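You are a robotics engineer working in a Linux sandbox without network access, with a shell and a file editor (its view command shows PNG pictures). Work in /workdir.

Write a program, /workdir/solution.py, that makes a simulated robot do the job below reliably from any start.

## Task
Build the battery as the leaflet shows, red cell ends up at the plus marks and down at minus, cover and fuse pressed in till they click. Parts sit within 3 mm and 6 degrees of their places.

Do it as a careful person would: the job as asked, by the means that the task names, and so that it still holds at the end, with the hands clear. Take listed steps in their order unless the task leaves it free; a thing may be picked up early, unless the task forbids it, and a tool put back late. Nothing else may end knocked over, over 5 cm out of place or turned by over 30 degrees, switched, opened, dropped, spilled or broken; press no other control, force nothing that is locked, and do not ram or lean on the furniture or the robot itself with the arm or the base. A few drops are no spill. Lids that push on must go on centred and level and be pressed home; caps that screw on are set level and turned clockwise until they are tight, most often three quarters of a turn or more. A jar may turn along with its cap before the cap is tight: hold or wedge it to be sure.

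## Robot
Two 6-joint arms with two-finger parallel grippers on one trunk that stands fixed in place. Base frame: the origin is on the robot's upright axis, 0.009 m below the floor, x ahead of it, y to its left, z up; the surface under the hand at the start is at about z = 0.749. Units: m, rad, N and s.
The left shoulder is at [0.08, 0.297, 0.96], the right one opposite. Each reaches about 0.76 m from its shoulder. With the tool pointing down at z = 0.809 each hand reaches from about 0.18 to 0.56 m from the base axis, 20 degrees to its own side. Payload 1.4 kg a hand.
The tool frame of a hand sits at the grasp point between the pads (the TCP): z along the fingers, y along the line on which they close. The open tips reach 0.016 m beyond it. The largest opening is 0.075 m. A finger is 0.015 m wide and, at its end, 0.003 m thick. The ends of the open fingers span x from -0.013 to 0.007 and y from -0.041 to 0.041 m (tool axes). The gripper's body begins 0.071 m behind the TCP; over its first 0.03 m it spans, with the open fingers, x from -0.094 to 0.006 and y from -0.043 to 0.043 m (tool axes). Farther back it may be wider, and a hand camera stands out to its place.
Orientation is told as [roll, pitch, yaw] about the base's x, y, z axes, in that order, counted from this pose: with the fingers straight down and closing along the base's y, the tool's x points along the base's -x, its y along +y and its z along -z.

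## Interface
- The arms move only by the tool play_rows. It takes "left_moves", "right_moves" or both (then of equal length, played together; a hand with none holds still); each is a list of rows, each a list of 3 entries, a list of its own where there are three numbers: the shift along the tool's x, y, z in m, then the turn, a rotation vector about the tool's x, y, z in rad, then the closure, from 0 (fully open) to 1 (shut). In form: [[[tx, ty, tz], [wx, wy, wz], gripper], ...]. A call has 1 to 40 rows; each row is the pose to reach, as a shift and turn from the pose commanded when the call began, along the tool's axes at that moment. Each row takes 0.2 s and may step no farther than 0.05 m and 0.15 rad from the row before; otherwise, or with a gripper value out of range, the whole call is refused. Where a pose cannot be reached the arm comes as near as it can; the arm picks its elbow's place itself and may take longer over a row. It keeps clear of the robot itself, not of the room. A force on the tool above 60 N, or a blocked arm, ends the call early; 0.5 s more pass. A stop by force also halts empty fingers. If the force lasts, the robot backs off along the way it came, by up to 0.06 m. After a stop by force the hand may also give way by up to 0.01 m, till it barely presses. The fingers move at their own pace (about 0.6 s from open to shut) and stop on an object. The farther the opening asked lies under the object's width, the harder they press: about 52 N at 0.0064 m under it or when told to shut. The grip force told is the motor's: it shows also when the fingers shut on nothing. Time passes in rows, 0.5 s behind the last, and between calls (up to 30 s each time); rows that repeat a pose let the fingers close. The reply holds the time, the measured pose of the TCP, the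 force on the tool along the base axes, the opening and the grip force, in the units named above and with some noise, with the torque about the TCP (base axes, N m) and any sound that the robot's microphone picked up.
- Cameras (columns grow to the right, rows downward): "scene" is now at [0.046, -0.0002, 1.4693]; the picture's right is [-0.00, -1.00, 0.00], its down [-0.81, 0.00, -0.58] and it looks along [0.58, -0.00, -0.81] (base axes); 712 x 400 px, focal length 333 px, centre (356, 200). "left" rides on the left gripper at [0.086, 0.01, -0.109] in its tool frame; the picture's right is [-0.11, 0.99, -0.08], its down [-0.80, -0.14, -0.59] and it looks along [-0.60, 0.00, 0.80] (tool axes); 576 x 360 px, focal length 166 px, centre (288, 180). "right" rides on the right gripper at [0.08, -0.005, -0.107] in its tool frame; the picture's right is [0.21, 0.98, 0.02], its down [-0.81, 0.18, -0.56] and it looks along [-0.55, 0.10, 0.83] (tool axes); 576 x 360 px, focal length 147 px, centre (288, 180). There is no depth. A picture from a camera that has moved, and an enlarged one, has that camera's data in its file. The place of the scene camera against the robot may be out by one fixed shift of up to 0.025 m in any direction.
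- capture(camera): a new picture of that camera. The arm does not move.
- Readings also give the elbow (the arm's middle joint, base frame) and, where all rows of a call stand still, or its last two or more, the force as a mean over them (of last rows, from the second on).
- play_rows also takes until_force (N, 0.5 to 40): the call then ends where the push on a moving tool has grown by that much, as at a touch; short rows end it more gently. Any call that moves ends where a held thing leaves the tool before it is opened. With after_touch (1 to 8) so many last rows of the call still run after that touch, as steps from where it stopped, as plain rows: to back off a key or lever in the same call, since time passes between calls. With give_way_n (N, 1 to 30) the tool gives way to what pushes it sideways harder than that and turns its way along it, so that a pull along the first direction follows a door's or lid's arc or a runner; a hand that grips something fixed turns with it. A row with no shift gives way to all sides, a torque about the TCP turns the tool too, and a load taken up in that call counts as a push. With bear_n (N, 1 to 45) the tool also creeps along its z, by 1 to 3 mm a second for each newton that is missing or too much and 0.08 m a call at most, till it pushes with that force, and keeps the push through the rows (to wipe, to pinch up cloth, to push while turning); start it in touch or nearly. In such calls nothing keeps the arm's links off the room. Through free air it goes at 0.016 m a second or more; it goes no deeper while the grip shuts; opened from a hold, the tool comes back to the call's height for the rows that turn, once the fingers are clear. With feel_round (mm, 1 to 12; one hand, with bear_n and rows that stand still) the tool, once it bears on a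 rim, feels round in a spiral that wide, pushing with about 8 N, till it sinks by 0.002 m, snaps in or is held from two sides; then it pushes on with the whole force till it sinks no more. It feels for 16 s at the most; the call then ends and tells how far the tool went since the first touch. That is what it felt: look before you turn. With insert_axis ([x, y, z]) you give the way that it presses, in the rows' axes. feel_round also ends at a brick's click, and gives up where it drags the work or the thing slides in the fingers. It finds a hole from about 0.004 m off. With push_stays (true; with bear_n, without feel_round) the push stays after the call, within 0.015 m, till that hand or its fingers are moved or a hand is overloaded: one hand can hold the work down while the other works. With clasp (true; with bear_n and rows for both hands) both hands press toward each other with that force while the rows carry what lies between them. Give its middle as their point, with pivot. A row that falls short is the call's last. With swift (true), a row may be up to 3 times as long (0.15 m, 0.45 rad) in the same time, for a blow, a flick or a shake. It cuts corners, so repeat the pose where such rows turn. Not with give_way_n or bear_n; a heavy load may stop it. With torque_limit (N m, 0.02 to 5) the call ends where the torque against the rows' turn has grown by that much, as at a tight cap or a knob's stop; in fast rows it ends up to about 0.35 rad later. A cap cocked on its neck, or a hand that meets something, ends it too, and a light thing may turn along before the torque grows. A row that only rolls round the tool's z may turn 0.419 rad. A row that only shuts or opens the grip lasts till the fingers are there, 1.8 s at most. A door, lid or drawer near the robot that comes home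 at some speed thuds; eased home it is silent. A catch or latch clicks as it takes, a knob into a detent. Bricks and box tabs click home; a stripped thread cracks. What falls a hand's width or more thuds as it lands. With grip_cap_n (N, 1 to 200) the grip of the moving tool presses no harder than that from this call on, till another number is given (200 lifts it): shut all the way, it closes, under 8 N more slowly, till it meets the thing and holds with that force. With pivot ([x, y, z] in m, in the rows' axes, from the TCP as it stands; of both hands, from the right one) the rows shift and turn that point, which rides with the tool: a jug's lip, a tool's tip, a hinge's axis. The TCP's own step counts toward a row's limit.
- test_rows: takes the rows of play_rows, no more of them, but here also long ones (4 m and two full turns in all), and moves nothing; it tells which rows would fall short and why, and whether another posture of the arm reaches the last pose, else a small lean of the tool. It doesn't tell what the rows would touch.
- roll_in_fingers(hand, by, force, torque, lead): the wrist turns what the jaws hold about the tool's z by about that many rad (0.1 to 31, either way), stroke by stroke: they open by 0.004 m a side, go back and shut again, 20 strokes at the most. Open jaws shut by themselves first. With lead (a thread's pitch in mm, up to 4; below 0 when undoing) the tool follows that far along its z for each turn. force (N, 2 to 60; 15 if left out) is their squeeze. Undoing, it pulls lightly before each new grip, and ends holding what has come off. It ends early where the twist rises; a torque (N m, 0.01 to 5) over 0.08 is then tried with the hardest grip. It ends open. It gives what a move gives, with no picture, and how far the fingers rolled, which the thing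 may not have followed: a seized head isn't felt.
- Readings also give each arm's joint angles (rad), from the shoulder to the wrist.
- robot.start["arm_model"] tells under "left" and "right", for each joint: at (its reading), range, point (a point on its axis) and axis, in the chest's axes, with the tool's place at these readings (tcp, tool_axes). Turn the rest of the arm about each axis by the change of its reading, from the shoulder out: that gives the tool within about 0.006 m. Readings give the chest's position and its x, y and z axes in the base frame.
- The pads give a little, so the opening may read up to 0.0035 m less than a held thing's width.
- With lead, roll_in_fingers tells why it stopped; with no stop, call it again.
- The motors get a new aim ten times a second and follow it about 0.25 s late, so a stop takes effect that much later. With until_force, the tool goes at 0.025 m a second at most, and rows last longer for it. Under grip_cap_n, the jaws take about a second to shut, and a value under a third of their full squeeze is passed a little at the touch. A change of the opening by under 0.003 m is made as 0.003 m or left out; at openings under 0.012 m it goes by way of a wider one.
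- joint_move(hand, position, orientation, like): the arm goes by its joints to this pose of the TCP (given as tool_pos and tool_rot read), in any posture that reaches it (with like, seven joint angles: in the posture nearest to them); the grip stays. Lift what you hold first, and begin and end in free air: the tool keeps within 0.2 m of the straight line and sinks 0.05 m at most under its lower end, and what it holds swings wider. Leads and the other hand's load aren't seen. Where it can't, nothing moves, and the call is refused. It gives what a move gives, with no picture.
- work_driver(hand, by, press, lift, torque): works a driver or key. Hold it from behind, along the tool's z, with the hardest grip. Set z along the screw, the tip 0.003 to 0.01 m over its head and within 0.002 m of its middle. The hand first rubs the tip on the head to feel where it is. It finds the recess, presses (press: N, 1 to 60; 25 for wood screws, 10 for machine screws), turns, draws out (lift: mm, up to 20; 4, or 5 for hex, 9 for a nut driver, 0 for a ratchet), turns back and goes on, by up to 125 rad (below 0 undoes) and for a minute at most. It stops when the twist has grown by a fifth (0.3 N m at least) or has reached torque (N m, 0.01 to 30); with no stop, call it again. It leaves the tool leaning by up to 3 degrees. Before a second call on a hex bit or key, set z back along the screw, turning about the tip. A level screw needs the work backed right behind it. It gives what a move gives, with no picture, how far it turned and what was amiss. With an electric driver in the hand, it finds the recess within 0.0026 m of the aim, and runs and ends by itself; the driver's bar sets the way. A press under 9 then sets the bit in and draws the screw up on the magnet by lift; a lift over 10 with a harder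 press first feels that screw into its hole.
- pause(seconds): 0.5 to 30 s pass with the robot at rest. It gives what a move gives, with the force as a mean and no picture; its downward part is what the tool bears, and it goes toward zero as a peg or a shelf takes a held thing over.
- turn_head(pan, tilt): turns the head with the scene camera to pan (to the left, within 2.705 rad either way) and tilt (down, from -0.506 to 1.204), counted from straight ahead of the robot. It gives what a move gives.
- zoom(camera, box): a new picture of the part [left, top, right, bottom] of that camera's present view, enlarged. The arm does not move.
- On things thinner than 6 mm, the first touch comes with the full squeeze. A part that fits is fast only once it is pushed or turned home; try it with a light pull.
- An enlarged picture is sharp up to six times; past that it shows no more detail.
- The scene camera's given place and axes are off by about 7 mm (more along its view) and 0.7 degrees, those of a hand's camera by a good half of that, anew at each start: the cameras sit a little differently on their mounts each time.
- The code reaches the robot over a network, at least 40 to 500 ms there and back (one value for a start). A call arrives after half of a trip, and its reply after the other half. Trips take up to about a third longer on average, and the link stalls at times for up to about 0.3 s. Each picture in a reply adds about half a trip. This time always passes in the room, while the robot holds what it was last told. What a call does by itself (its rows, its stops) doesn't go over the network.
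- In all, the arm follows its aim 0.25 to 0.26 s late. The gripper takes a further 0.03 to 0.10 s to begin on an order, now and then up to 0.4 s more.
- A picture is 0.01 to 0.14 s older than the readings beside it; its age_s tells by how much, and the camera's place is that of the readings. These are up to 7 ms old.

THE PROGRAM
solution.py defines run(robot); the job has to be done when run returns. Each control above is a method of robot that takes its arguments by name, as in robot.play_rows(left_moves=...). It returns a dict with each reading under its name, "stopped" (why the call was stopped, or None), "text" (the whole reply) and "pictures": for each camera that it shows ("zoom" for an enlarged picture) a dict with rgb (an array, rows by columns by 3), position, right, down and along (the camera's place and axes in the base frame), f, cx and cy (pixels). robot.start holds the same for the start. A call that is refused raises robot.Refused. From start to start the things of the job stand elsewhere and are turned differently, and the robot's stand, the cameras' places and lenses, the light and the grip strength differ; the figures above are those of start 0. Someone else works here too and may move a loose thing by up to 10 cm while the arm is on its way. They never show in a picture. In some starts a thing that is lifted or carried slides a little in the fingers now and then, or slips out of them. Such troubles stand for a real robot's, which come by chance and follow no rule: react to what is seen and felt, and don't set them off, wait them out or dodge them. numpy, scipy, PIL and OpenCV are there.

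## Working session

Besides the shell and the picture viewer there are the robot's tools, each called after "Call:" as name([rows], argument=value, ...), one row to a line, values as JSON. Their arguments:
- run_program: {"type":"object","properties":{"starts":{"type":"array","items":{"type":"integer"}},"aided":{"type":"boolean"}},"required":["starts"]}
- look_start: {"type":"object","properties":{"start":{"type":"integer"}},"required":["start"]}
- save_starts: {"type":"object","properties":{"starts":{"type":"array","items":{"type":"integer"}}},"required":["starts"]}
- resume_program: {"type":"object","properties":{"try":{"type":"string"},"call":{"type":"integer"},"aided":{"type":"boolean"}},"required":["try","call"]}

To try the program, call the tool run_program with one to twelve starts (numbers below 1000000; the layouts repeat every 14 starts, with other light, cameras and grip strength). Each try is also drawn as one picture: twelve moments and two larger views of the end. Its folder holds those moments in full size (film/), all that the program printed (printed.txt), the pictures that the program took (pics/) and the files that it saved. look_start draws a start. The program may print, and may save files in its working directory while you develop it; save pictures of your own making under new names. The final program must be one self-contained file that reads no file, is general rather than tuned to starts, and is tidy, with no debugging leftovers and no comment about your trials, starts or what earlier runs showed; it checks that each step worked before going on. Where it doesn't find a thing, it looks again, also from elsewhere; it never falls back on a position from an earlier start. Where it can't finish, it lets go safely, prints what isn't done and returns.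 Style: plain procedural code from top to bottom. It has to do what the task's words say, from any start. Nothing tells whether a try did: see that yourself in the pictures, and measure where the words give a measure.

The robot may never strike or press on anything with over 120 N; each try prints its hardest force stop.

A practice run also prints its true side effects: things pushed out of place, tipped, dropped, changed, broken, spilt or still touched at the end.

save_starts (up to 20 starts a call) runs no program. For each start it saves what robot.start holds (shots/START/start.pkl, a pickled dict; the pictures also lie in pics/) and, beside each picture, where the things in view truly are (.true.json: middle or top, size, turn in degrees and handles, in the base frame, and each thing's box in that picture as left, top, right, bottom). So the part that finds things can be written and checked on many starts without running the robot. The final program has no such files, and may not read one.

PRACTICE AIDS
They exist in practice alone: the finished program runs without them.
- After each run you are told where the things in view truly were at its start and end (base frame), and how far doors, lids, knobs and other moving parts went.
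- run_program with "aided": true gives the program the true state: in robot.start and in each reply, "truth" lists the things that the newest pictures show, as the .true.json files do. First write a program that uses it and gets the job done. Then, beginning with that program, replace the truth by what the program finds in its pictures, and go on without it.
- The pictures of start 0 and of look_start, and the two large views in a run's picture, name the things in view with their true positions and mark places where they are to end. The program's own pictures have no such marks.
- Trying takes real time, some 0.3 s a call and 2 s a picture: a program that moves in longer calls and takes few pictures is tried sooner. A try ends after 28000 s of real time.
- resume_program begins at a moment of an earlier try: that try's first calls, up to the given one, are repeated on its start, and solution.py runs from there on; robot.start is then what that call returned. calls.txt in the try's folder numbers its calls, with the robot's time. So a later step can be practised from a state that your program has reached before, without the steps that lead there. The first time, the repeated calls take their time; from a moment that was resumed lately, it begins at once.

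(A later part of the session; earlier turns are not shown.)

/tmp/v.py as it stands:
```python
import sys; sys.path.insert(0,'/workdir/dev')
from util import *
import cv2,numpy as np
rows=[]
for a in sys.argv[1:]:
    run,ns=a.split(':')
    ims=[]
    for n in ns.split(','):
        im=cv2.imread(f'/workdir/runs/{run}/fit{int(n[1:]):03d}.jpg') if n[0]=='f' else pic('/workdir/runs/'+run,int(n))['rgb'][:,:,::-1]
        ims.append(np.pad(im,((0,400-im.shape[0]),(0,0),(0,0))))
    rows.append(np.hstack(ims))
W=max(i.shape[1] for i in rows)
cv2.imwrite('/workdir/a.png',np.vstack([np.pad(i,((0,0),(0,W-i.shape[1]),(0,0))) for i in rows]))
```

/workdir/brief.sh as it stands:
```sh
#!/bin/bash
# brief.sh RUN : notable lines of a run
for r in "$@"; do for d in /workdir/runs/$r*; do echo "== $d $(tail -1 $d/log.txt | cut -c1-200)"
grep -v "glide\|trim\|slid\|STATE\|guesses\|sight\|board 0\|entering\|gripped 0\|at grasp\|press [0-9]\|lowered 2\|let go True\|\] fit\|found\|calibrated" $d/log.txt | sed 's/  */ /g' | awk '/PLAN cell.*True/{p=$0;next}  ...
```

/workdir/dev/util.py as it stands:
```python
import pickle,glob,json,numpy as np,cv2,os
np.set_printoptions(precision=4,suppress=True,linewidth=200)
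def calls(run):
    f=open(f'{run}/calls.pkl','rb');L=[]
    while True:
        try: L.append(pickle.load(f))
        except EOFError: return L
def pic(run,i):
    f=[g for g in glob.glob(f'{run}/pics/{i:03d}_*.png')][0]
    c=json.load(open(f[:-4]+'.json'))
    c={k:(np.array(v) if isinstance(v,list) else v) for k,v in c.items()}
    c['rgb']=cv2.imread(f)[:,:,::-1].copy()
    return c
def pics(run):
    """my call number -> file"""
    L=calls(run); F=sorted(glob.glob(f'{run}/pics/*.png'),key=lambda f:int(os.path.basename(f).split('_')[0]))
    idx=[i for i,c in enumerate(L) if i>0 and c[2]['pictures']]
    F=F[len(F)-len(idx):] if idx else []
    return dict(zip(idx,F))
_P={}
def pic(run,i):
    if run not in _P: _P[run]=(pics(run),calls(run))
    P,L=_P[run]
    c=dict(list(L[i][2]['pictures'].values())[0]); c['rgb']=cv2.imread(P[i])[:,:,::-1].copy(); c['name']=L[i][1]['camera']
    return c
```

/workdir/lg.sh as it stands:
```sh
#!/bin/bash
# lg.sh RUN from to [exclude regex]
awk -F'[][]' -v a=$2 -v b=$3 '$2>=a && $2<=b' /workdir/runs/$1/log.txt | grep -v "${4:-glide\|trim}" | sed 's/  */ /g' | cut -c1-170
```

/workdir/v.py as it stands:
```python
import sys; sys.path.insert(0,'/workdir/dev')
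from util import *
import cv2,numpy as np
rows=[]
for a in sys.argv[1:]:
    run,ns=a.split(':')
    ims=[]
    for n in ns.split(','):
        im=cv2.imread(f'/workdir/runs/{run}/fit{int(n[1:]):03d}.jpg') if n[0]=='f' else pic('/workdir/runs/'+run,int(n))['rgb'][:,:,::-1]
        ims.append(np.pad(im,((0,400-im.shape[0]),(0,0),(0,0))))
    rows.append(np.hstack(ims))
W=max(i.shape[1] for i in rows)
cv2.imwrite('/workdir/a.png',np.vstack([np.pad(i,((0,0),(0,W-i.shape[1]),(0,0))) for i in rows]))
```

Call:
run_program(starts=[177,172,176,181,180,175,169,171,174,178,179,168])

```text
start 177: the program ran to its end; ended at 1324 s after 683 calls; force stops 0; side effects: none; picture: runs/048_start177/film.png
truly, at the start (base frame, m): battery cell middle [0.428, -0.014, 0.791], turned 145.0 degrees; battery cell middle [0.429, 0.058, 0.791], turned -161.0 degrees; battery cell middle [0.445, 0.157, 0.791], turned -125.0 degrees; battery cell middle [0.432, 0.189, 0.791], turned 80.0 degrees; battery cell middle [0.485, 0.048, 0.791], turned 112.0 degrees; battery cell middle [0.468, 0.096, 0.791], turned -22.0 degrees; battery cell middle [0.486, 0.171, 0.791], turned -93.0 degrees; battery cell middle [0.505, 0.01, 0.791], turned 50.0 degrees; battery cell middle [0.534, 0.068, 0.791], turned 111.0 degrees; battery cell middle [0.547, 0.097, 0.791], turned -2.0 degrees; cell spacer middle [0.497, -0.271, 0.775], turned 83.0 degrees; contact board middle [0.599, -0.293, 0.771], turned 129.0 degrees; battery cover middle [0.643, 0.032, 0.785], turned 101.0 degrees; blade fuse middle [0.398, -0.336, 0.76], turned 143.0 degrees; battery base middle [0.539, -0.088, 0.771], turned -97.0 degrees; battery kit board middle [0.538, -0.093, 0.769], turned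 -97.0 degrees
truly, at the end (base frame, m): battery cell middle [0.559, -0.076, 0.795], turned 119.0 degrees; battery cell middle [0.562, -0.054, 0.795], turned -136.0 degrees; battery cell middle [0.537, -0.073, 0.795], turned -147.0 degrees; battery cell middle [0.534, -0.096, 0.795], turned 88.0 degrees; battery cell middle [0.554, -0.121, 0.795], turned 103.0 degrees; battery cell middle [0.539, -0.051, 0.795], turned -130.0 degrees; battery cell middle [0.556, -0.099, 0.795], turned 89.0 degrees; battery cell middle [0.528, -0.141, 0.795], turned -39.0 degrees; cell spacer middle [0.545, -0.098, 0.83], turned 83.0 degrees; contact board middle [0.545, -0.097, 0.837], turned -97.0 degrees; battery cover middle [0.545, -0.097, 0.816], turned 83.0 degrees; blade fuse middle [0.545, -0.097, 0.859], turned 82.0 degrees; folded blue t-shirt middle [0.449, -0.554, 0.797], turned -96.0 degrees; folded blue t-shirt middle [0.45, -0.553, 0.776], turned -95.0 degrees; folded blue t-shirt middle [0.453, -0.561, 0.755], turned -98.0 degrees; blue t-shirt middle [0.567, 0.404, 0.776], its own corners (two of the hem, then the upper outer ends) [[0.489, 0.406, 0.746], [0.562, 0.408, 0.746], [0.606, 0.298, 0.746], [0.522, 0.485, 0.746]], the middle of its top edge [0.649, 0.371, 0.75], 20% lying open
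real s 1924 cpu 94

start 172: the program ran to its end; ended at 1704 s after 779 calls; force stops 0; side effects: none; picture: runs/048_start172/film.png
truly, at the start (base frame, m): battery cell middle [0.441, 0.034, 0.783], turned -91.0 degrees; battery cell middle [0.442, 0.149, 0.783], turned 138.0 degrees; battery cell middle [0.426, 0.224, 0.783], turned -42.0 degrees; battery cell middle [0.456, 0.266, 0.783], turned 61.0 degrees; battery cell middle [0.488, 0.039, 0.783], turned 176.0 degrees; battery cell middle [0.487, 0.177, 0.783], turned 145.0 degrees; battery cell middle [0.466, 0.214, 0.783], turned -11.0 degrees; battery cell middle [0.537, 0.102, 0.783], turned 132.0 degrees; battery cell middle [0.535, 0.154, 0.783], turned -78.0 degrees; battery cell middle [0.532, 0.205, 0.783], turned 164.0 degrees; cell spacer middle [0.538, -0.198, 0.767], turned 84.0 degrees; contact board middle [0.623, -0.186, 0.764], turned 102.0 degrees; battery cover middle [0.648, 0.176, 0.777], turned 11.0 degrees; blade fuse middle [0.415, -0.184, 0.747], turned -87.0 degrees; blue t-shirt middle [0.515, 0.491, 0.769], its own corners (two of the hem, then the upper outer ends) [[0.438, 0.481, 0.739], [0.509, 0.494, 0.739], [0.57, 0.392, 0.739], [0.458, 0.564, 0.739]], the middle of its top edge [0.601, 0.471, 0.743], 20% lying open; battery base middle [0.564, 0.0, 0.763], turned -87.0 degrees
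truly, at the end (base frame, m): battery cell middle [0.553, 0.039, 0.787], turned -72.0 degrees; battery cell middle [0.576, 0.04, 0.787], turned 151.0 degrees; battery cell middle [0.556, -0.029, 0.787], turned -38.0 degrees; battery cell middle [0.556, -0.007, 0.787], turned 36.0 degrees; battery cell middle [0.579, -0.028, 0.787], turned 177.0 degrees; battery cell middle [0.558, -0.052, 0.787], turned -21.0 degrees; battery cell middle [0.577, 0.017, 0.787], turned 138.0 degrees; cell spacer middle [0.567, -0.006, 0.823], turned 93.0 degrees; contact board middle [0.567, -0.006, 0.83], turned -87.0 degrees; battery cover middle [0.567, -0.006, 0.808], turned -87.0 degrees; blade fuse middle [0.481, -0.261, 0.76], turned 2.0 degrees; blue t-shirt middle [0.518, 0.496, 0.759], its own corners (two of the hem, then the upper outer ends) [[0.437, 0.48, 0.739], [0.512, 0.489, 0.739], [0.571, 0.392, 0.739], [0.458, 0.565, 0.739]], the middle of its top edge [0.602, 0.469, 0.742], 21% lying open; folded blue t-shirt middle [0.551, -0.473, 0.768], turned -86.0 degrees; folded blue t-shirt middle [0.582, -0.484, 0.789], turned -91.0 degrees; folded blue t-shirt middle [0.555, -0.48, 0.747], turned -89.0 degrees
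real s 3230 cpu 229

start 176: the program ran to its end; ended at 883 s after 528 calls; force stops 0; side effects: none; picture: runs/048_start176/film.png
truly, at the start (base frame, m): battery cell middle [0.38, -0.011, 0.781], turned -148.0 degrees; battery cell middle [0.403, 0.114, 0.781], turned 99.0 degrees; battery cell middle [0.404, 0.191, 0.781], turned 1.0 degrees; battery cell middle [0.41, 0.253, 0.781], turned -31.0 degrees; battery cell middle [0.465, -0.003, 0.781], turned 34.0 degrees; battery cell middle [0.446, 0.163, 0.781], turned 95.0 degrees; battery cell middle [0.45, 0.217, 0.781], turned -68.0 degrees; battery cell middle [0.495, 0.061, 0.781], turned -156.0 degrees; battery cell middle [0.496, 0.113, 0.781], turned 176.0 degrees; battery cell middle [0.486, 0.185, 0.781], turned 111.0 degrees; cell spacer middle [0.508, -0.229, 0.765], turned 90.0 degrees; contact board middle [0.597, -0.232, 0.761], turned 85.0 degrees; battery cover middle [0.599, 0.188, 0.775], turned 177.0 degrees; blade fuse middle [0.383, -0.293, 0.75], turned -67.0 degrees; folded blue t-shirt middle [0.475, -0.514, 0.787], turned -91.0 degrees; folded blue t-shirt middle [0.476, -0.514, 0.766], turned -89.0 degrees
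truly, at the end (base frame, m): battery cell middle [0.533, -0.028, 0.785], turned -165.0 degrees; battery cell middle [0.533, -0.005, 0.785], turned 128.0 degrees; battery cell middle [0.51, -0.073, 0.785], turned 1.0 degrees; battery cell middle [0.51, -0.096, 0.785], turned -47.0 degrees; battery cell middle [0.533, -0.073, 0.785], turned -12.0 degrees; battery cell middle [0.51, -0.027, 0.785], turned 79.0 degrees; battery cell middle [0.51, -0.05, 0.785], turned -99.0 degrees; battery cell middle [0.533, -0.096, 0.785], turned -112.0 degrees; battery cell middle [0.533, -0.05, 0.785], turned 117.0 degrees; battery cell middle [0.511, -0.005, 0.785], turned 83.0 degrees; cell spacer middle [0.516, -0.232, 0.764], turned 90.0 degrees; contact board middle [0.602, -0.235, 0.761], turned 85.0 degrees; battery cover middle [0.603, 0.185, 0.775], turned 177.0 degrees; blade fuse middle [0.388, -0.297, 0.75], turned -67.0 degrees; folded blue t-shirt middle [0.475, -0.514, 0.787], turned -91.0 degrees; folded blue t-shirt middle [0.476, -0.514, 0.766], turned -89.0 degrees
real s 1162 cpu 87

start 181: the program ran to its end; ended at 1265 s after 765 calls; force stops 0; side effects: none; picture: runs/048_start181/film.png
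truly, at the start (base frame, m): battery cell middle [0.365, 0.042, 0.755], turned -98.0 degrees; battery cell middle [0.43, 0.094, 0.791], turned 126.0 degrees; battery cell middle [0.446, 0.163, 0.791], turned -47.0 degrees; battery cell middle [0.482, 0.246, 0.791], turned 4.0 degrees; battery cell middle [0.444, 0.037, 0.791], turned 35.0 degrees; battery cell middle [0.49, 0.137, 0.791], turned 61.0 degrees; battery cell middle [0.492, 0.187, 0.791], turned 105.0 degrees; battery cell middle [0.52, 0.036, 0.791], turned -6.0 degrees; battery cell middle [0.534, 0.11, 0.791], turned -148.0 degrees; battery cell middle [0.536, 0.16, 0.791], turned 3.0 degrees; cell spacer middle [0.523, -0.197, 0.774], turned 70.0 degrees; contact board middle [0.615, -0.225, 0.772], turned 88.0 degrees; battery cover middle [0.626, 0.14, 0.785], turned 4.0 degrees; blade fuse middle [0.437, -0.257, 0.761], turned -73.0 degrees; blue t-shirt middle [0.541, 0.452, 0.778], its own corners (two of the hem, then the upper outer ends) [[0.463, 0.448, 0.748], [0.536, 0.455, 0.748], [0.588, 0.349, 0.747], [0.49, 0.529, 0.747]], the middle of its top edge [0.625, 0.425, 0.752], 20% lying open; battery base middle [0.551, -0.042, 0.772], turned -92.0 degrees
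truly, at the end (base frame, m): battery cell middle [0.543, -0.093, 0.795], turned 16.0 degrees; battery cell middle [0.568, -0.006, 0.795], turned 140.0 degrees; battery cell middle [0.543, -0.071, 0.795], turned -63.0 degrees; battery cell middle [0.544, -0.048, 0.795], turned -25.0 degrees; battery cell middle [0.567, -0.027, 0.795], turned 34.0 degrees; battery cell middle [0.565, -0.094, 0.795], turned -2.0 degrees; battery cell middle [0.566, -0.072, 0.795], turned 74.0 degrees; battery cell middle [0.566, -0.05, 0.795], turned 22.0 degrees; cell spacer middle [0.555, -0.049, 0.83], turned 88.0 degrees; contact board middle [0.556, -0.049, 0.836], turned 88.0 degrees; battery cover middle [0.555, -0.049, 0.815], turned -92.0 degrees; blade fuse middle [0.555, -0.049, 0.857], turned 87.0 degrees; folded blue t-shirt middle [0.498, -0.513, 0.798], turned -92.0 degrees; folded blue t-shirt middle [0.499, -0.512, 0.777], turned -91.0 degrees; folded blue t-shirt middle [0.502, -0.519, 0.756], turned -93.0 degrees; blue t-shirt middle [0.541, 0.452, 0.778], its own corners (two of the hem, then the upper outer ends) [[0.463, 0.448, 0.748], [0.536, 0.455, 0.748], [0.588, 0.349, 0.747], [0.49, 0.529, 0.747]], the middle of its top edge [0.625, 0.425, 0.752], 20% lying open
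real s 1911 cpu 122

start 180: the program ran to its end; ended at 937 s after 639 calls; force stops 0; side effects: none; picture: runs/048_start180/film.png
truly, at the start (base frame, m): battery cell middle [0.436, -0.081, 0.787], turned -120.0 degrees; battery cell middle [0.434, -0.013, 0.787], turned 128.0 degrees; battery cell middle [0.451, 0.056, 0.787], turned -139.0 degrees; battery cell middle [0.446, 0.15, 0.787], turned -172.0 degrees; battery cell middle [0.473, -0.064, 0.787], turned 148.0 degrees; battery cell middle [0.487, 0.053, 0.787], turned 127.0 degrees; battery cell middle [0.493, 0.101, 0.787], turned 83.0 degrees; battery cell middle [0.516, -0.068, 0.787], turned -119.0 degrees; battery cell middle [0.538, -0.003, 0.787], turned -161.0 degrees; battery cell middle [0.573, 0.047, 0.787], turned -104.0 degrees; cell spacer middle [0.588, -0.355, 0.771], turned -111.0 degrees; contact board middle [0.5, -0.336, 0.767], turned -100.0 degrees; battery cover middle [0.631, 0.001, 0.793], turned 82.0 degrees; blade fuse middle [0.401, -0.251, 0.756], turned -150.0 degrees; battery base middle [0.546, -0.157, 0.767], turned -95.0 degrees; battery kit board middle [0.546, -0.162, 0.766], turned -95.0 degrees
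truly, at the end (base frame, m): battery cell middle [0.547, -0.12, 0.791], turned -129.0 degrees; battery cell middle [0.57, -0.123, 0.791], turned 153.0 degrees; battery cell middle [0.543, -0.165, 0.791], turned 148.0 degrees; battery cell middle [0.563, -0.19, 0.791], turned 157.0 degrees; battery cell middle [0.568, -0.145, 0.791], turned 48.0 degrees; battery cell middle [0.566, -0.167, 0.791], turned -81.0 degrees; battery cell middle [0.539, -0.21, 0.791], turned -126.0 degrees; cell spacer middle [0.554, -0.166, 0.826], turned -95.0 degrees; contact board middle [0.554, -0.167, 0.833], turned -95.0 degrees; battery cover middle [0.554, -0.166, 0.812], turned 85.0 degrees; blade fuse middle [0.554, -0.167, 0.854], turned 86.0 degrees; folded blue t-shirt middle [0.468, -0.624, 0.793], turned -95.0 degrees; folded blue t-shirt middle [0.469, -0.624, 0.772], turned -94.0 degrees; folded blue t-shirt middle [0.472, -0.632, 0.751], turned -97.0 degrees; blue t-shirt middle [0.564, 0.336, 0.773], its own corners (two of the hem, then the upper outer ends) [[0.486, 0.336, 0.743], [0.559, 0.34, 0.743], [0.605, 0.231, 0.743], [0.517, 0.416, 0.743]], the middle of its top edge [0.646, 0.305, 0.747], 20% lying open; battery base middle [0.555, -0.161, 0.767], turned -95.0 degrees
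real s 1428 cpu 91

start 175: the program ran to its end; ended at 1123 s after 663 calls; force stops 0; side effects: none; picture: runs/048_start175/film.png
truly, at the start (base frame, m): battery cell middle [0.416, 0.003, 0.788], turned 130.0 degrees; battery cell middle [0.429, 0.034, 0.788], turned -40.0 degrees; battery cell middle [0.394, 0.086, 0.788], turned -22.0 degrees; battery cell middle [0.391, 0.237, 0.776], turned -126.0 degrees; battery cell middle [0.461, 0.032, 0.788], turned -7.0 degrees; battery cell middle [0.436, 0.077, 0.788], turned -127.0 degrees; battery cell middle [0.468, 0.113, 0.788], turned 148.0 degrees; battery cell middle [0.487, 0.002, 0.788], turned -38.0 degrees; battery cell middle [0.506, 0.06, 0.788], turned -137.0 degrees; battery cell middle [0.503, 0.112, 0.788], turned -141.0 degrees; cell spacer middle [0.5, -0.279, 0.768], turned -179.0 degrees; contact board middle [0.61, -0.294, 0.766], turned 102.0 degrees; battery cover middle [0.586, 0.107, 0.782], turned -68.0 degrees; blade fuse middle [0.444, -0.224, 0.757], turned 100.0 degrees; blue t-shirt middle [0.482, 0.397, 0.774], its own corners (two of the hem, then the upper outer ends) [[0.405, 0.386, 0.744], [0.476, 0.4, 0.744], [0.538, 0.299, 0.743], [0.424, 0.47, 0.743]], the middle of its top edge [0.568, 0.378, 0.747], 20% lying open; folded blue t-shirt middle [0.528, -0.567, 0.794], turned -87.0 degrees
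truly, at the end (base frame, m): battery cell middle [0.552, -0.079, 0.792], turned 110.0 degrees; battery cell middle [0.529, -0.08, 0.792], turned -68.0 degrees; battery cell middle [0.556, -0.147, 0.792], turned 11.0 degrees; battery cell middle [0.528, -0.058, 0.792], turned -153.0 degrees; battery cell middle [0.533, -0.148, 0.792], turned -22.0 degrees; battery cell middle [0.553, -0.102, 0.792], turned -64.0 degrees; battery cell middle [0.531, -0.103, 0.792], turned 117.0 degrees; battery cell middle [0.532, -0.125, 0.792], turned -48.0 degrees; battery cell middle [0.555, -0.124, 0.792], turned -153.0 degrees; cell spacer middle [0.542, -0.102, 0.828], turned -87.0 degrees; contact board middle [0.542, -0.103, 0.834], turned -87.0 degrees; battery cover middle [0.542, -0.102, 0.813], turned 93.0 degrees; blade fuse middle [0.542, -0.102, 0.856], turned 92.0 degrees; blue t-shirt middle [0.482, 0.397, 0.774], its own corners (two of the hem, then the upper outer ends) [[0.405, 0.386, 0.744], [0.476, 0.4, 0.744], [0.538, 0.299, 0.743], [0.424, 0.47, 0.743]], the middle of its top edge [0.568, 0.378, 0.747], 20% lying open; folded blue t-shirt middle [0.528, -0.567, 0.794], turned -87.0 degrees; folded blue t-shirt middle [0.529, -0.566, 0.773], turned -86.0 degrees
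real s 1767 cpu 91

start 169: the program ran to its end; ended at 1239 s after 787 calls; force stops 0; side effects: none; picture: runs/048_start169/film.png
truly, at the start (base frame, m): battery cell middle [0.453, 0.036, 0.781], turned -130.0 degrees; battery cell middle [0.449, 0.084, 0.781], turned 88.0 degrees; battery cell middle [0.431, 0.15, 0.781], turned 85.0 degrees; battery cell middle [0.441, 0.204, 0.781], turned 71.0 degrees; battery cell middle [0.484, -0.001, 0.781], turned -34.0 degrees; battery cell middle [0.492, 0.089, 0.781], turned -61.0 degrees; battery cell middle [0.485, 0.159, 0.781], turned 67.0 degrees; battery cell middle [0.53, 0.022, 0.781], turned -160.0 degrees; battery cell middle [0.534, 0.092, 0.781], turned 65.0 degrees; battery cell middle [0.53, 0.139, 0.781], turned 161.0 degrees; cell spacer middle [0.565, -0.222, 0.766], turned -85.0 degrees; contact board middle [0.658, -0.231, 0.761], turned -59.0 degrees; battery cover middle [0.626, 0.078, 0.775], turned 94.0 degrees; blade fuse middle [0.459, -0.202, 0.752], turned -109.0 degrees; blue t-shirt middle [0.495, 0.44, 0.77], its own corners (two of the hem, then the upper outer ends) [[0.419, 0.425, 0.74], [0.49, 0.442, 0.74], [0.555, 0.344, 0.74], [0.435, 0.51, 0.74]], the middle of its top edge [0.582, 0.424, 0.744], 20% lying open; battery base middle [0.568, -0.049, 0.762], turned -85.0 degrees
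truly, at the end (base frame, m): battery cell middle [0.589, -0.078, 0.785], turned 174.0 degrees; battery cell middle [0.564, -0.038, 0.785], turned 62.0 degrees; battery cell middle [0.568, -0.08, 0.785], turned 62.0 degrees; battery cell middle [0.569, -0.101, 0.785], turned -59.0 degrees; battery cell middle [0.585, -0.036, 0.785], turned -46.0 degrees; battery cell middle [0.566, -0.059, 0.785], turned 40.0 degrees; battery cell middle [0.583, -0.015, 0.785], turned -124.0 degrees; battery cell middle [0.562, -0.017, 0.785], turned 137.0 degrees; cell spacer middle [0.576, -0.058, 0.817], turned -85.0 degrees; contact board middle [0.577, -0.058, 0.824], turned 95.0 degrees; battery cover middle [0.576, -0.058, 0.804], turned 95.0 degrees; blade fuse middle [0.576, -0.057, 0.844], turned 92.0 degrees; blue t-shirt middle [0.495, 0.44, 0.77], its own corners (two of the hem, then the upper outer ends) [[0.419, 0.425, 0.74], [0.49, 0.442, 0.74], [0.555, 0.344, 0.74], [0.435, 0.51, 0.74]], the middle of its top edge [0.582, 0.424, 0.744], 20% lying open; folded blue t-shirt middle [0.576, -0.523, 0.79], turned -85.0 degrees; folded blue t-shirt middle [0.577, -0.522, 0.769], turned -83.0 degrees; folded blue t-shirt middle [0.581, -0.529, 0.748], turned -86.0 degrees
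real s 2099 cpu 168

start 171: the program ran to its end; ended at 1526 s after 828 calls; force stops 0; side effects: none; picture: runs/048_start171/film.png
truly, at the start (base frame, m): battery cell middle [0.412, -0.042, 0.789], turned -155.0 degrees; battery cell middle [0.447, 0.039, 0.789], turned -135.0 degrees; battery cell middle [0.434, 0.135, 0.789], turned -11.0 degrees; battery cell middle [0.453, 0.19, 0.789], turned 46.0 degrees; battery cell middle [0.496, -0.06, 0.789], turned -174.0 degrees; battery cell middle [0.49, 0.086, 0.789], turned -67.0 degrees; battery cell middle [0.48, 0.119, 0.789], turned -147.0 degrees; battery cell middle [0.512, -0.011, 0.789], turned -80.0 degrees; battery cell middle [0.533, 0.057, 0.789], turned -178.0 degrees; battery cell middle [0.537, 0.106, 0.789], turned -140.0 degrees; cell spacer middle [0.587, -0.264, 0.77], turned 31.0 degrees; contact board middle [0.479, -0.284, 0.77], turned 103.0 degrees; battery cover middle [0.59, 0.082, 0.783], turned 81.0 degrees; blade fuse middle [0.388, -0.263, 0.759], turned 101.0 degrees; folded blue t-shirt middle [0.462, -0.561, 0.796], turned -95.0 degrees; folded blue t-shirt middle [0.464, -0.56, 0.775], turned -94.0 degrees
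truly, at the end (base frame, m): battery cell middle [0.564, -0.081, 0.793], turned -175.0 degrees; battery cell middle [0.566, -0.06, 0.793], turned -108.0 degrees; battery cell middle [0.558, -0.146, 0.793], turned -2.0 degrees; battery cell middle [0.54, -0.101, 0.793], turned 12.0 degrees; battery cell middle [0.56, -0.124, 0.793], turned -149.0 degrees; battery cell middle [0.542, -0.079, 0.793], turned -72.0 degrees; battery cell middle [0.536, -0.144, 0.793], turned 163.0 degrees; battery cell middle [0.538, -0.123, 0.793], turned -140.0 degrees; battery cell middle [0.544, -0.057, 0.793], turned -175.0 degrees; cell spacer middle [0.551, -0.102, 0.827], turned 84.0 degrees; contact board middle [0.551, -0.102, 0.833], turned -96.0 degrees; battery cover middle [0.551, -0.102, 0.813], turned -95.0 degrees; blade fuse middle [0.551, -0.102, 0.854], turned 85.0 degrees; folded blue t-shirt middle [0.462, -0.561, 0.796], turned -95.0 degrees; folded blue t-shirt middle [0.464, -0.56, 0.775], turned -94.0 degrees; folded blue t-shirt middle [0.466, -0.568, 0.754], turned -97.0 degrees
real s 2375 cpu 119

start 174: the program ran to its end; ended at 1046 s after 650 calls; force stops 0; side effects: none; picture: runs/048_start174/film.png
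truly, at the start (base frame, m): battery cell middle [0.398, 0.033, 0.785], turned -56.0 degrees; battery cell middle [0.412, 0.123, 0.785], turned -4.0 degrees; battery cell middle [0.391, 0.159, 0.785], turned 98.0 degrees; battery cell middle [0.394, 0.247, 0.785], turned 154.0 degrees; battery cell middle [0.45, 0.047, 0.785], turned 83.0 degrees; battery cell middle [0.458, 0.15, 0.785], turned -13.0 degrees; battery cell middle [0.456, 0.202, 0.785], turned 122.0 degrees; battery cell middle [0.506, 0.074, 0.785], turned -57.0 degrees; battery cell middle [0.505, 0.126, 0.785], turned 51.0 degrees; battery cell middle [0.535, 0.158, 0.785], turned 97.0 degrees; cell spacer middle [0.608, -0.229, 0.769], turned -95.0 degrees; contact board middle [0.505, -0.227, 0.763], turned 134.0 degrees; battery cover middle [0.593, 0.184, 0.779], turned -62.0 degrees; blade fuse middle [0.412, -0.276, 0.755], turned 77.0 degrees; folded blue t-shirt middle [0.51, -0.502, 0.791], turned -88.0 degrees; folded blue t-shirt middle [0.512, -0.501, 0.77], turned -87.0 degrees
truly, at the end (base frame, m): battery cell middle [0.55, -0.013, 0.789], turned -86.0 degrees; battery cell middle [0.529, -0.059, 0.789], turned -32.0 degrees; battery cell middle [0.552, -0.081, 0.789], turned 113.0 degrees; battery cell middle [0.529, -0.082, 0.789], turned 170.0 degrees; battery cell middle [0.552, -0.059, 0.789], turned 85.0 degrees; battery cell middle [0.551, -0.036, 0.789], turned -72.0 degrees; battery cell middle [0.528, -0.037, 0.789], turned 94.0 degrees; battery cell middle [0.527, 0.009, 0.789], turned 84.0 degrees; cell spacer middle [0.539, -0.036, 0.825], turned -89.0 degrees; contact board middle [0.54, -0.036, 0.832], turned -89.0 degrees; battery cover middle [0.54,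 -0.036, 0.81], turned -89.0 degrees; blade fuse middle [0.54, -0.036, 0.853], turned 90.0 degrees; blue t-shirt middle [0.49, 0.463, 0.771], its own corners (two of the hem, then the upper outer ends) [[0.412, 0.454, 0.741], [0.484, 0.466, 0.741], [0.544, 0.364, 0.741], [0.434, 0.537, 0.741]], the middle of its top edge [0.575, 0.442, 0.745], 20% lying open; folded blue t-shirt middle [0.51, -0.502, 0.791], turned -88.0 degrees; folded blue t-shirt middle [0.512, -0.501, 0.77], turned -87.0 degrees; folded blue t-shirt middle [0.516, -0.508, 0.749], turned -90.0 degrees
real s 1510 cpu 107

start 178: the program ran to its end; ended at 1156 s after 689 calls; force stops 0; side effects: none; picture: runs/048_start178/film.png
truly, at the start (base frame, m): battery cell middle [0.383, 0.028, 0.791], turned 6.0 degrees; battery cell middle [0.401, 0.058, 0.791], turned -117.0 degrees; battery cell middle [0.393, 0.136, 0.791], turned -128.0 degrees; battery cell middle [0.414, 0.25, 0.778], turned -144.0 degrees; battery cell middle [0.46, 0.002, 0.791], turned -16.0 degrees; battery cell middle [0.447, 0.085, 0.791], turned -168.0 degrees; battery cell middle [0.446, 0.137, 0.791], turned 66.0 degrees; battery cell middle [0.495, 0.009, 0.791], turned -114.0 degrees; battery cell middle [0.494, 0.06, 0.791], turned 118.0 degrees; battery cell middle [0.538, 0.131, 0.791], turned -10.0 degrees; cell spacer middle [0.486, -0.303, 0.773], turned 76.0 degrees; contact board middle [0.596, -0.278, 0.771], turned -89.0 degrees; battery cover middle [0.606, 0.085, 0.797], turned 106.0 degrees; blade fuse middle [0.422, -0.229, 0.76], turned 70.0 degrees; battery base middle [0.52, -0.094, 0.771], turned -89.0 degrees; battery kit board middle [0.52, -0.099, 0.769], turned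 -89.0 degrees
truly, at the end (base frame, m): battery cell middle [0.536, -0.079, 0.795], turned -25.0 degrees; battery cell middle [0.536, -0.056, 0.795], turned -73.0 degrees; battery cell middle [0.514, -0.124, 0.795], turned -169.0 degrees; battery cell middle [0.514, -0.102, 0.795], turned -159.0 degrees; battery cell middle [0.513, -0.057, 0.795], turned 0.0 degrees; battery cell middle [0.536, -0.102, 0.795], turned -138.0 degrees; battery cell middle [0.537, -0.124, 0.795], turned 10.0 degrees; battery cell middle [0.537, -0.147, 0.795], turned 148.0 degrees; battery cell middle [0.515, -0.147, 0.795], turned -11.0 degrees; cell spacer middle [0.525, -0.102, 0.83], turned 91.0 degrees; contact board middle [0.526, -0.102, 0.837], turned -89.0 degrees; battery cover middle [0.525, -0.102, 0.816], turned 91.0 degrees; blade fuse middle [0.525, -0.102, 0.858], turned 91.0 degrees; blue t-shirt middle [0.483, 0.398, 0.776], its own corners (two of the hem, then the upper outer ends) [[0.405, 0.39, 0.746], [0.477, 0.401, 0.746], [0.536, 0.298, 0.746], [0.428, 0.473, 0.746]], the middle of its top edge [0.568, 0.376, 0.75], 20% lying open; folded blue t-shirt middle [0.493, -0.567, 0.797], turned -89.0 degrees; folded blue t-shirt middle [0.494, -0.567, 0.776], turned -88.0 degrees
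real s 1735 cpu 94

start 179: the program ran to its end; ended at 1100 s after 725 calls; force stops 0; side effects: none; picture: runs/048_start179/film.png
truly, at the start (base frame, m): battery cell middle [0.438, -0.004, 0.791], turned -62.0 degrees; battery cell middle [0.437, 0.047, 0.791], turned -130.0 degrees; battery cell middle [0.437, 0.099, 0.791], turned -163.0 degrees; battery cell middle [0.436, 0.15, 0.791], turned -166.0 degrees; battery cell middle [0.467, -0.114, 0.791], turned -79.0 degrees; battery cell middle [0.483, 0.074, 0.791], turned 164.0 degrees; battery cell middle [0.483, 0.125, 0.791], turned 6.0 degrees; battery cell middle [0.531, -0.003, 0.791], turned -60.0 degrees; battery cell middle [0.53, 0.049, 0.791], turned -143.0 degrees; battery cell middle [0.552, 0.093, 0.791], turned 118.0 degrees; cell spacer middle [0.513, -0.294, 0.775], turned -85.0 degrees; contact board middle [0.606, -0.295, 0.771], turned 103.0 degrees; battery cover middle [0.622, 0.088, 0.785], turned -87.0 degrees; blade fuse middle [0.427, -0.195, 0.76], turned -59.0 degrees; folded blue t-shirt middle [0.525, -0.579, 0.797], turned -89.0 degrees; folded blue t-shirt middle [0.527, -0.578, 0.776], turned -88.0 degrees
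truly, at the end (base frame, m): battery cell middle [0.571, -0.136, 0.795], turned -92.0 degrees; battery cell middle [0.571, -0.113, 0.795], turned -100.0 degrees; battery cell middle [0.549, -0.091, 0.795], turned 167.0 degrees; battery cell middle [0.548, -0.113, 0.795], turned 165.0 degrees; battery cell middle [0.571, -0.091, 0.795], turned -78.0 degrees; battery cell middle [0.571, -0.159, 0.795], turned 59.0 degrees; battery cell middle [0.549, -0.068, 0.795], turned -10.0 degrees; battery cell middle [0.549, -0.136, 0.795], turned -174.0 degrees; battery cell middle [0.549, -0.159, 0.795], turned 89.0 degrees; cell spacer middle [0.56, -0.114, 0.831], turned 90.0 degrees; contact board middle [0.56, -0.114, 0.837], turned -90.0 degrees; battery cover middle [0.56, -0.114, 0.816], turned -90.0 degrees; blade fuse middle [0.56, -0.113, 0.859], turned 90.0 degrees; blue t-shirt middle [0.521, 0.387, 0.777], its own corners (two of the hem, then the upper outer ends) [[0.443, 0.378, 0.747], [0.515, 0.39, 0.747], [0.573, 0.286, 0.746], [0.466, 0.461, 0.746]], the middle of its top edge [0.606, 0.364, 0.751], 20% lying open; folded blue t-shirt middle [0.525, -0.579, 0.797], turned -89.0 degrees; folded blue t-shirt middle [0.527, -0.578, 0.776], turned -88.0 degrees
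real s 1701 cpu 102

start 168: the program ran to its end; ended at 1109 s after 726 calls; force stops 1, the hardest at 60 N; side effects: none; picture: runs/048_start168/film.png
truly, at the start (base frame, m): battery cell middle [0.455, 0.061, 0.795], turned -118.0 degrees; battery cell middle [0.459, 0.144, 0.795], turned 114.0 degrees; battery cell middle [0.44, 0.176, 0.795], turned 150.0 degrees; battery cell middle [0.445, 0.28, 0.795], turned -72.0 degrees; battery cell middle [0.497, 0.063, 0.795], turned 76.0 degrees; battery cell middle [0.485, 0.19, 0.795], turned 96.0 degrees; battery cell middle [0.496, 0.226, 0.795], turned -162.0 degrees; battery cell middle [0.558, 0.103, 0.795], turned 46.0 degrees; battery cell middle [0.53, 0.146, 0.795], turned -35.0 degrees; battery cell middle [0.579, 0.21, 0.795], turned -20.0 degrees; cell spacer middle [0.608, -0.187, 0.779], turned 86.0 degrees; contact board middle [0.688, -0.174, 0.776], turned 103.0 degrees; battery cover middle [0.673, 0.205, 0.802], turned 95.0 degrees; blade fuse middle [0.501, -0.153, 0.764], turned -149.0 degrees; blue t-shirt middle [0.507, 0.489, 0.781], its own corners (two of the hem, then the upper outer ends) [[0.431, 0.472, 0.751], [0.501, 0.491, 0.751], [0.57, 0.395, 0.75], [0.444, 0.557, 0.75]], the middle of its top edge [0.594, 0.475, 0.754], 20% lying open; battery base middle [0.593, 0.003, 0.775], turned -83.0 degrees
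truly, at the end (base frame, m): battery cell middle [0.585, 0.04, 0.8], turned -94.0 degrees; battery cell middle [0.619, -0.048, 0.8], turned 105.0 degrees; battery cell middle [0.593, -0.028, 0.8], turned 108.0 degrees; battery cell middle [0.591, -0.006, 0.8], turned -71.0 degrees; battery cell middle [0.616, -0.026, 0.8], turned 54.0 degrees; battery cell middle [0.588, 0.017, 0.8], turned 75.0 degrees; battery cell middle [0.596, -0.051, 0.8], turned -6.0 degrees; battery cell middle [0.613, -0.003, 0.8], turned -90.0 degrees; battery cell middle [0.611, 0.02, 0.8], turned -50.0 degrees; cell spacer middle [0.602, -0.004, 0.835], turned 97.0 degrees; contact board middle [0.602, -0.004, 0.842], turned -83.0 degrees; battery cover middle [0.602, -0.004, 0.821], turned 97.0 degrees; blade fuse middle [0.602, -0.004, 0.864], turned 97.0 degrees; blue t-shirt middle [0.507, 0.489, 0.781], its own corners (two of the hem, then the upper outer ends) [[0.431, 0.472, 0.751], [0.501, 0.491, 0.751], [0.57, 0.395, 0.75], [0.444, 0.557, 0.75]], the middle of its top edge [0.594, 0.475, 0.754], 20% lying open; folded blue t-shirt middle [0.614, -0.471, 0.801], turned -83.0 degrees; folded blue t-shirt middle [0.615, -0.47, 0.78], turned -82.0 degrees
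real s 1777 cpu 97
```

```bash
cd /workdir; ./brief.sh 048 | cut -c1-150 | head -70
```

```text
== /workdir/runs/048_start168 [726] The battery is built.
[70] BOARD [-2.5 0.7 0. ] [0. 0. 0.1]
[98] PLAN cell left 2.3 True 0 14 0.019 [ 10. 205. 32.] [11. 22. 37.]
[122] lowered 1 [ 0.6 1.6 -23. ] 0
[123] lowered 0 [ 0.3 -0.3 -21.4] 0
[124] The cell did not go in.
[422] PLAN cell right 3.5 True 0.013 24 0.019 [-126. 188. 32.] [-11. -22. 37.]
[445] lowered 1 [ 1.4 -1.3 -21.1] 0.013
[446] lowered 0 [ 2. -0.8 -18.7] 0.013
[447] The cell did not go in.
[471] PLAN spacer right 3.1 True 0 2 0.049 [ -6. -180. 4.] [ 0. 0. 62.]
[498] SEATED spacer [-0.1 -0.1 0.5] [-0.1 -0.1]
[501] PLAN contact board right 3.2 True 0 9 0.017 [ 75. -177. 2.] [ 0. 0. 72.]
[530] SEATED contact board [-0.1 0.5 -0.2] [ 1.4 -0. ]
[533] PLAN cover left 3.1 True 0 3 0.055 [ 99. 189. -0.] [ 0. 0. 18.]
[561] TEXT heard: snap
[567] SEATED cover [-0.6 0.3 0.1] [ 0.4 -0. ]
[570] PLAN fuse left 7.2 True 0.004 8 0.019 [-102. -142. 2.] [ 0. 3. 89.]
[609] wedging [ 0.8 -0.9 -4. ] [-0.4 1.5 1.2]
[610] wedging [ 1.8 -0.2 -2.8] [-1. 1.2 3.2]
[611] wedging [ 2.5 2. -0.4] [-0.3 3.6 5.9]
[612] wedging [ 2.3 2.6 -1.1] [-0.6 3.8 5.2]
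[613] wedging [ 1.3 1. -3. ] [-1.1 2.9 0.2]
[616] wedged True [1.4 2.4 3.7] [ -1.5 -18.2]
[625] SEATED fuse [-0.3 -0.1 7.7] [ -1.2 -37.3]
[625] The fuse is not in its seat.
[628] PLAN fuse left 9.2 True 0.004 39 0.005 [-1. -0. 96.] [ 0. 3. 89.]
[664] wedging [-0.1 -1.2 -4.9] [-1.8 1. 0.9]
[665] wedging [-0.2 -1.5 -4.5] [-0.8 0.1 1.1]
[666] wedging [ 0. -1.5 -3.9] [-0.9 0.8 4.4]
[667] wedging [ 0.1 0.9 -4.3] [-1.9 1.9 3.4]
[668] wedging [-0.1 0.8 -4.9] [ 0.3 -0.9 0.1]
[671] wedged True [0.3 2.6 4.6] [ 0.7 -17.5]
[679] SEATED fuse [-0.6 1.9 4. ] [ 3.7 -17.7]
[692] TEXT heard: snap
[692] A move was stopped: stopped in row 3 (right hand): the force on the tool passed its limit at 60 N (the readings are from aft
[694] pressed 35 1 -1.0
[701] SEATED fuse [-0.3 0.1 0.3] [0.5 0.5]
[726] BOARD [ 6. -1.3 0. ] [ 0. 0. -0.1]
[726] The battery is built.
== /workdir/runs/048_start169 [787] The battery is built.
[68] BOARD [-2.9 -1. 0. ] [0. 0. 0.]
[195] PLAN cell left 2.8 True 0 35 0.017 [-21. 155. 32.] [11. 0. 37.]
[220] lowered 1 [-0.8 -0.9 -6. ] 0
[221] lowered 0 [-0.8 -1.4 -5.3] 0
[263] PLAN cell left 3.4 True 0.013 4 0.017 [-22. 205. 32.] [-11. 44. 37.]
[289] lowered 1 [ 0.1 -0.9 -20.7] 0.013
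[290] lowered 0 [ -0.7 -2.2 -18.3] 0.013
[291] The cell did not go in.
[443] PLAN spacer right 3.3 True 0 2 0.045 [ -19. -176. 5.] [ 0. 0. 61.]
[471] SEATED spacer [-0.1 -0. 0.5] [-0.1 -0. ]
[474] PLAN contact board right 2.8 True 0 9 0.015 [ 80. -196. -0.] [ 0. 0. 72.]
[505] SEATED contact board [-0.6 -0. 0.1] [1.2 0.1]
[508] PLAN cover left 11.1 False 0 25 0.025 [ 34. 134. 26.] [ 58. 155. 27.]
[515] The cover was not gripped.
[522] lost cover [ 70. 136. 26.]
[524] PLAN cover right 5.9 True 0 21 0.025 [-311. -497. 14.] [ 0. 0. 18.]
[527] The cover is not where it was.
[531] SEATED contact board [-0.5 -0. 0. ] [1.2 0.1]
[551] PLAN cover left 11.9 False 0 25 0.025 [ 27. 136. 26.] [ 58. 155. 27.]
[571] PLAN cover left 6.4 True 0 20 0.025 [ 53. 155. 26.] [ 0. 0. 18.]
[597] lowered 1 [ -0.7 -2.8 -47.1] 0
[598] lowered 0 [ 4.8 -4.8 -41. ] 0
[599] lowered 0 [ 0.4 -3.6 -15.2] 0
[600] lowered 0 [ 2.2 -1.5 0.3] 0
[607] SEATED cover [-0.6 0.7 1.5] [0.2 0.1]
[616] TEXT heard: snap
[618] pressed 30 1 -1.0
[625] SEATED cover [-0.7 0.8 0.3] [0.3 0.1]
[628] PLAN fuse right 8.6 False 0 13 0.018 [-120. -149. 2.] [-106. -81. 2.]
```

```bash
cd /workdir && ./lg.sh 048_start176 415 528 | cut -c1-150 | head -60; grep -h "found\|lost" runs/048_start176/log.txt | grep -v cell | cut -c1-110 | head -20
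```

```text
[415] lowered 2 [ 0.2 -0.2 -12.6] 0.013
[415] let go True 0.0175
[422] fit cell s56/56 s257/342 l25/43 l281/323 r17/44 r259/316 moved [-0.6 0.5 0.6] [-0. -0.3 -0. ] [-4. -7. 12. -7. -3. -6.]
[422] SEATED cell [ 0.6 0.5 -0.6] [-0.3 0. ]
[422] STATE 9
[425] PLAN cell left 3.5 True 0.013 24 0.019 [-112. 231. 32.] [-11. -22. 37.]
[428] fit cell s45/51 s25/27 l84/90 l178/178 moved [-0.6 -0.3 0.2] [ 0.2 -0.3 0.7] [ 1. -4. 6. -5. 4. -3.]
[432] at grasp [-1.1 0.7 -0.6]
[433] gripped 0.0174 0.0185 [-1.1 0.7 -0.5]
[438] slid [0. 0. 0.] 0.0
[438] fit cell s55/67 s209/288 r49/57 r252/304 l59/80 l145/198 moved [-0.4 0.3 0.6] [ 0.2 -0.5 -0.1] grip change [ 0.4 -0. -0.9] [ 4. -3. -1. 2. 2. 5.
[442] slid [ 0. -0. 1.] 0.0
[442] fit cell s60/67 s200/269 r18/33 r252/302 l44/69 l144/186 moved [-0.2 -0.1 1. ] [-0.1 -0.1 -0. ] grip change [-0.1 -0.1 0.1] [ 4. -1. -4. 5. 1. 7
[445] entering [ 0. -1. 4.9]
[446] lowered 2 [ -1. -0.4 -14.4] 0.013
[446] let go True 0.0174
[453] fit cell s54/56 s255/334 l23/43 l288/330 r16/44 r246/303 moved [-0.1 0.2 0.7] [ 0.2 -0.1 -0. ] [-5. -5. 8. -4. -2. -6.]
[453] SEATED cell [ 0.1 0.2 -0.7] [-0.1 -0.2]
[453] STATE 10
[471] found spacer [ -3. -177. 10.] [0.33 0.01 0.94] 356 0 0.4
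[471] STATE 10
[489] found spacer [ -3. -177. 10.] [0.33 0.01 0.94] 356 0 0.4
[489] STATE 10
[507] found spacer [ -3. -177. 10.] [0.33 0.01 0.94] 356 0 0.4
[507] STATE built
[515] slide [14.1 -1.9] [13.6 -0.3] [ 2. -0.1] [ 2. -0.1]
[516] slide [8.1 0.3] [4.7 2. ] [ 3.1 -0.2] [ 3.1 -0.1]
[517] slide [1.9 0.9] [-2.5 2.5] [ 3.8 -0.2] [3.5 0.1]
[518] slide [-0.6 1.7] [-1.7 2.7] [ 3.9 -0.1] [3.3 0.3]
[519] slide [-3.5 1.2] [-2.3 1.9] [3.9 0. ] [3.1 0.5]
[520] slide [-1.8 1.3] [-0.3 1.8] [3.6 0.1] [2.9 0.6]
[521] slide [-0.9 0.9] [-2. 1.5] [3.4 0.2] [2.9 0.8]
[522] slide [-0.2 1.2] [-1.7 1.7] [3.4 0.3] [2.8 0.9]
[528] board 0.8004032258064516
[528] BOARD [ 4.7 -3.3 -0. ] [0. 0. 0.2]
[528] Not done: 1 x spacer to be built in; 1 x contact board to be built in; 1 x cover to be built in; 1 x fuse to be built in.
[9] found spacer [  -6. -176.   11.] [-0.    0.01  1.  ] 180 0 0.4
[9] found contact board [  82. -178.    6.] [0.01 0.01 1.  ] 229 0 0.15
[48] found cover [ 76. 224.  27.] [0.05 1.   0.02] 355 24 0.82
[48] found fuse [-129. -242.    2.] [-0.91 -0.41  0.  ] 136 0 0.35
[471] found spacer [  -3. -177.   10.] [0.33 0.01 0.94] 356 0 0.4
[489] found spacer [  -3. -177.   10.] [0.33 0.01 0.94] 356 0 0.4
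[507] found spacer [  -3. -177.   10.] [0.33 0.01 0.94] 356 0 0.4
```

```bash
cd /workdir && grep -n "" runs/048_start176/calls.txt | sed -n 455,472p | cut -c1-100; python3 v.py 048_start176:9,456 048_start176:458
```

```text
455:455 793.4 s zoom
456:456 793.8 s zoom
457:457 797.8 s play_rows
458:458 798.0 s zoom
459:459 801.0 s play_rows
460:460 801.3 s zoom
461:461 801.7 s zoom
462:462 802.1 s zoom
463:463 802.5 s zoom
464:464 803.1 s zoom
465:465 803.5 s zoom
466:466 804.0 s zoom
467:467 804.4 s zoom
468:468 804.9 s zoom
469:469 805.3 s zoom
470:470 805.9 s zoom
471:471 806.3 s zoom
472:472 810.8 s zoom
```

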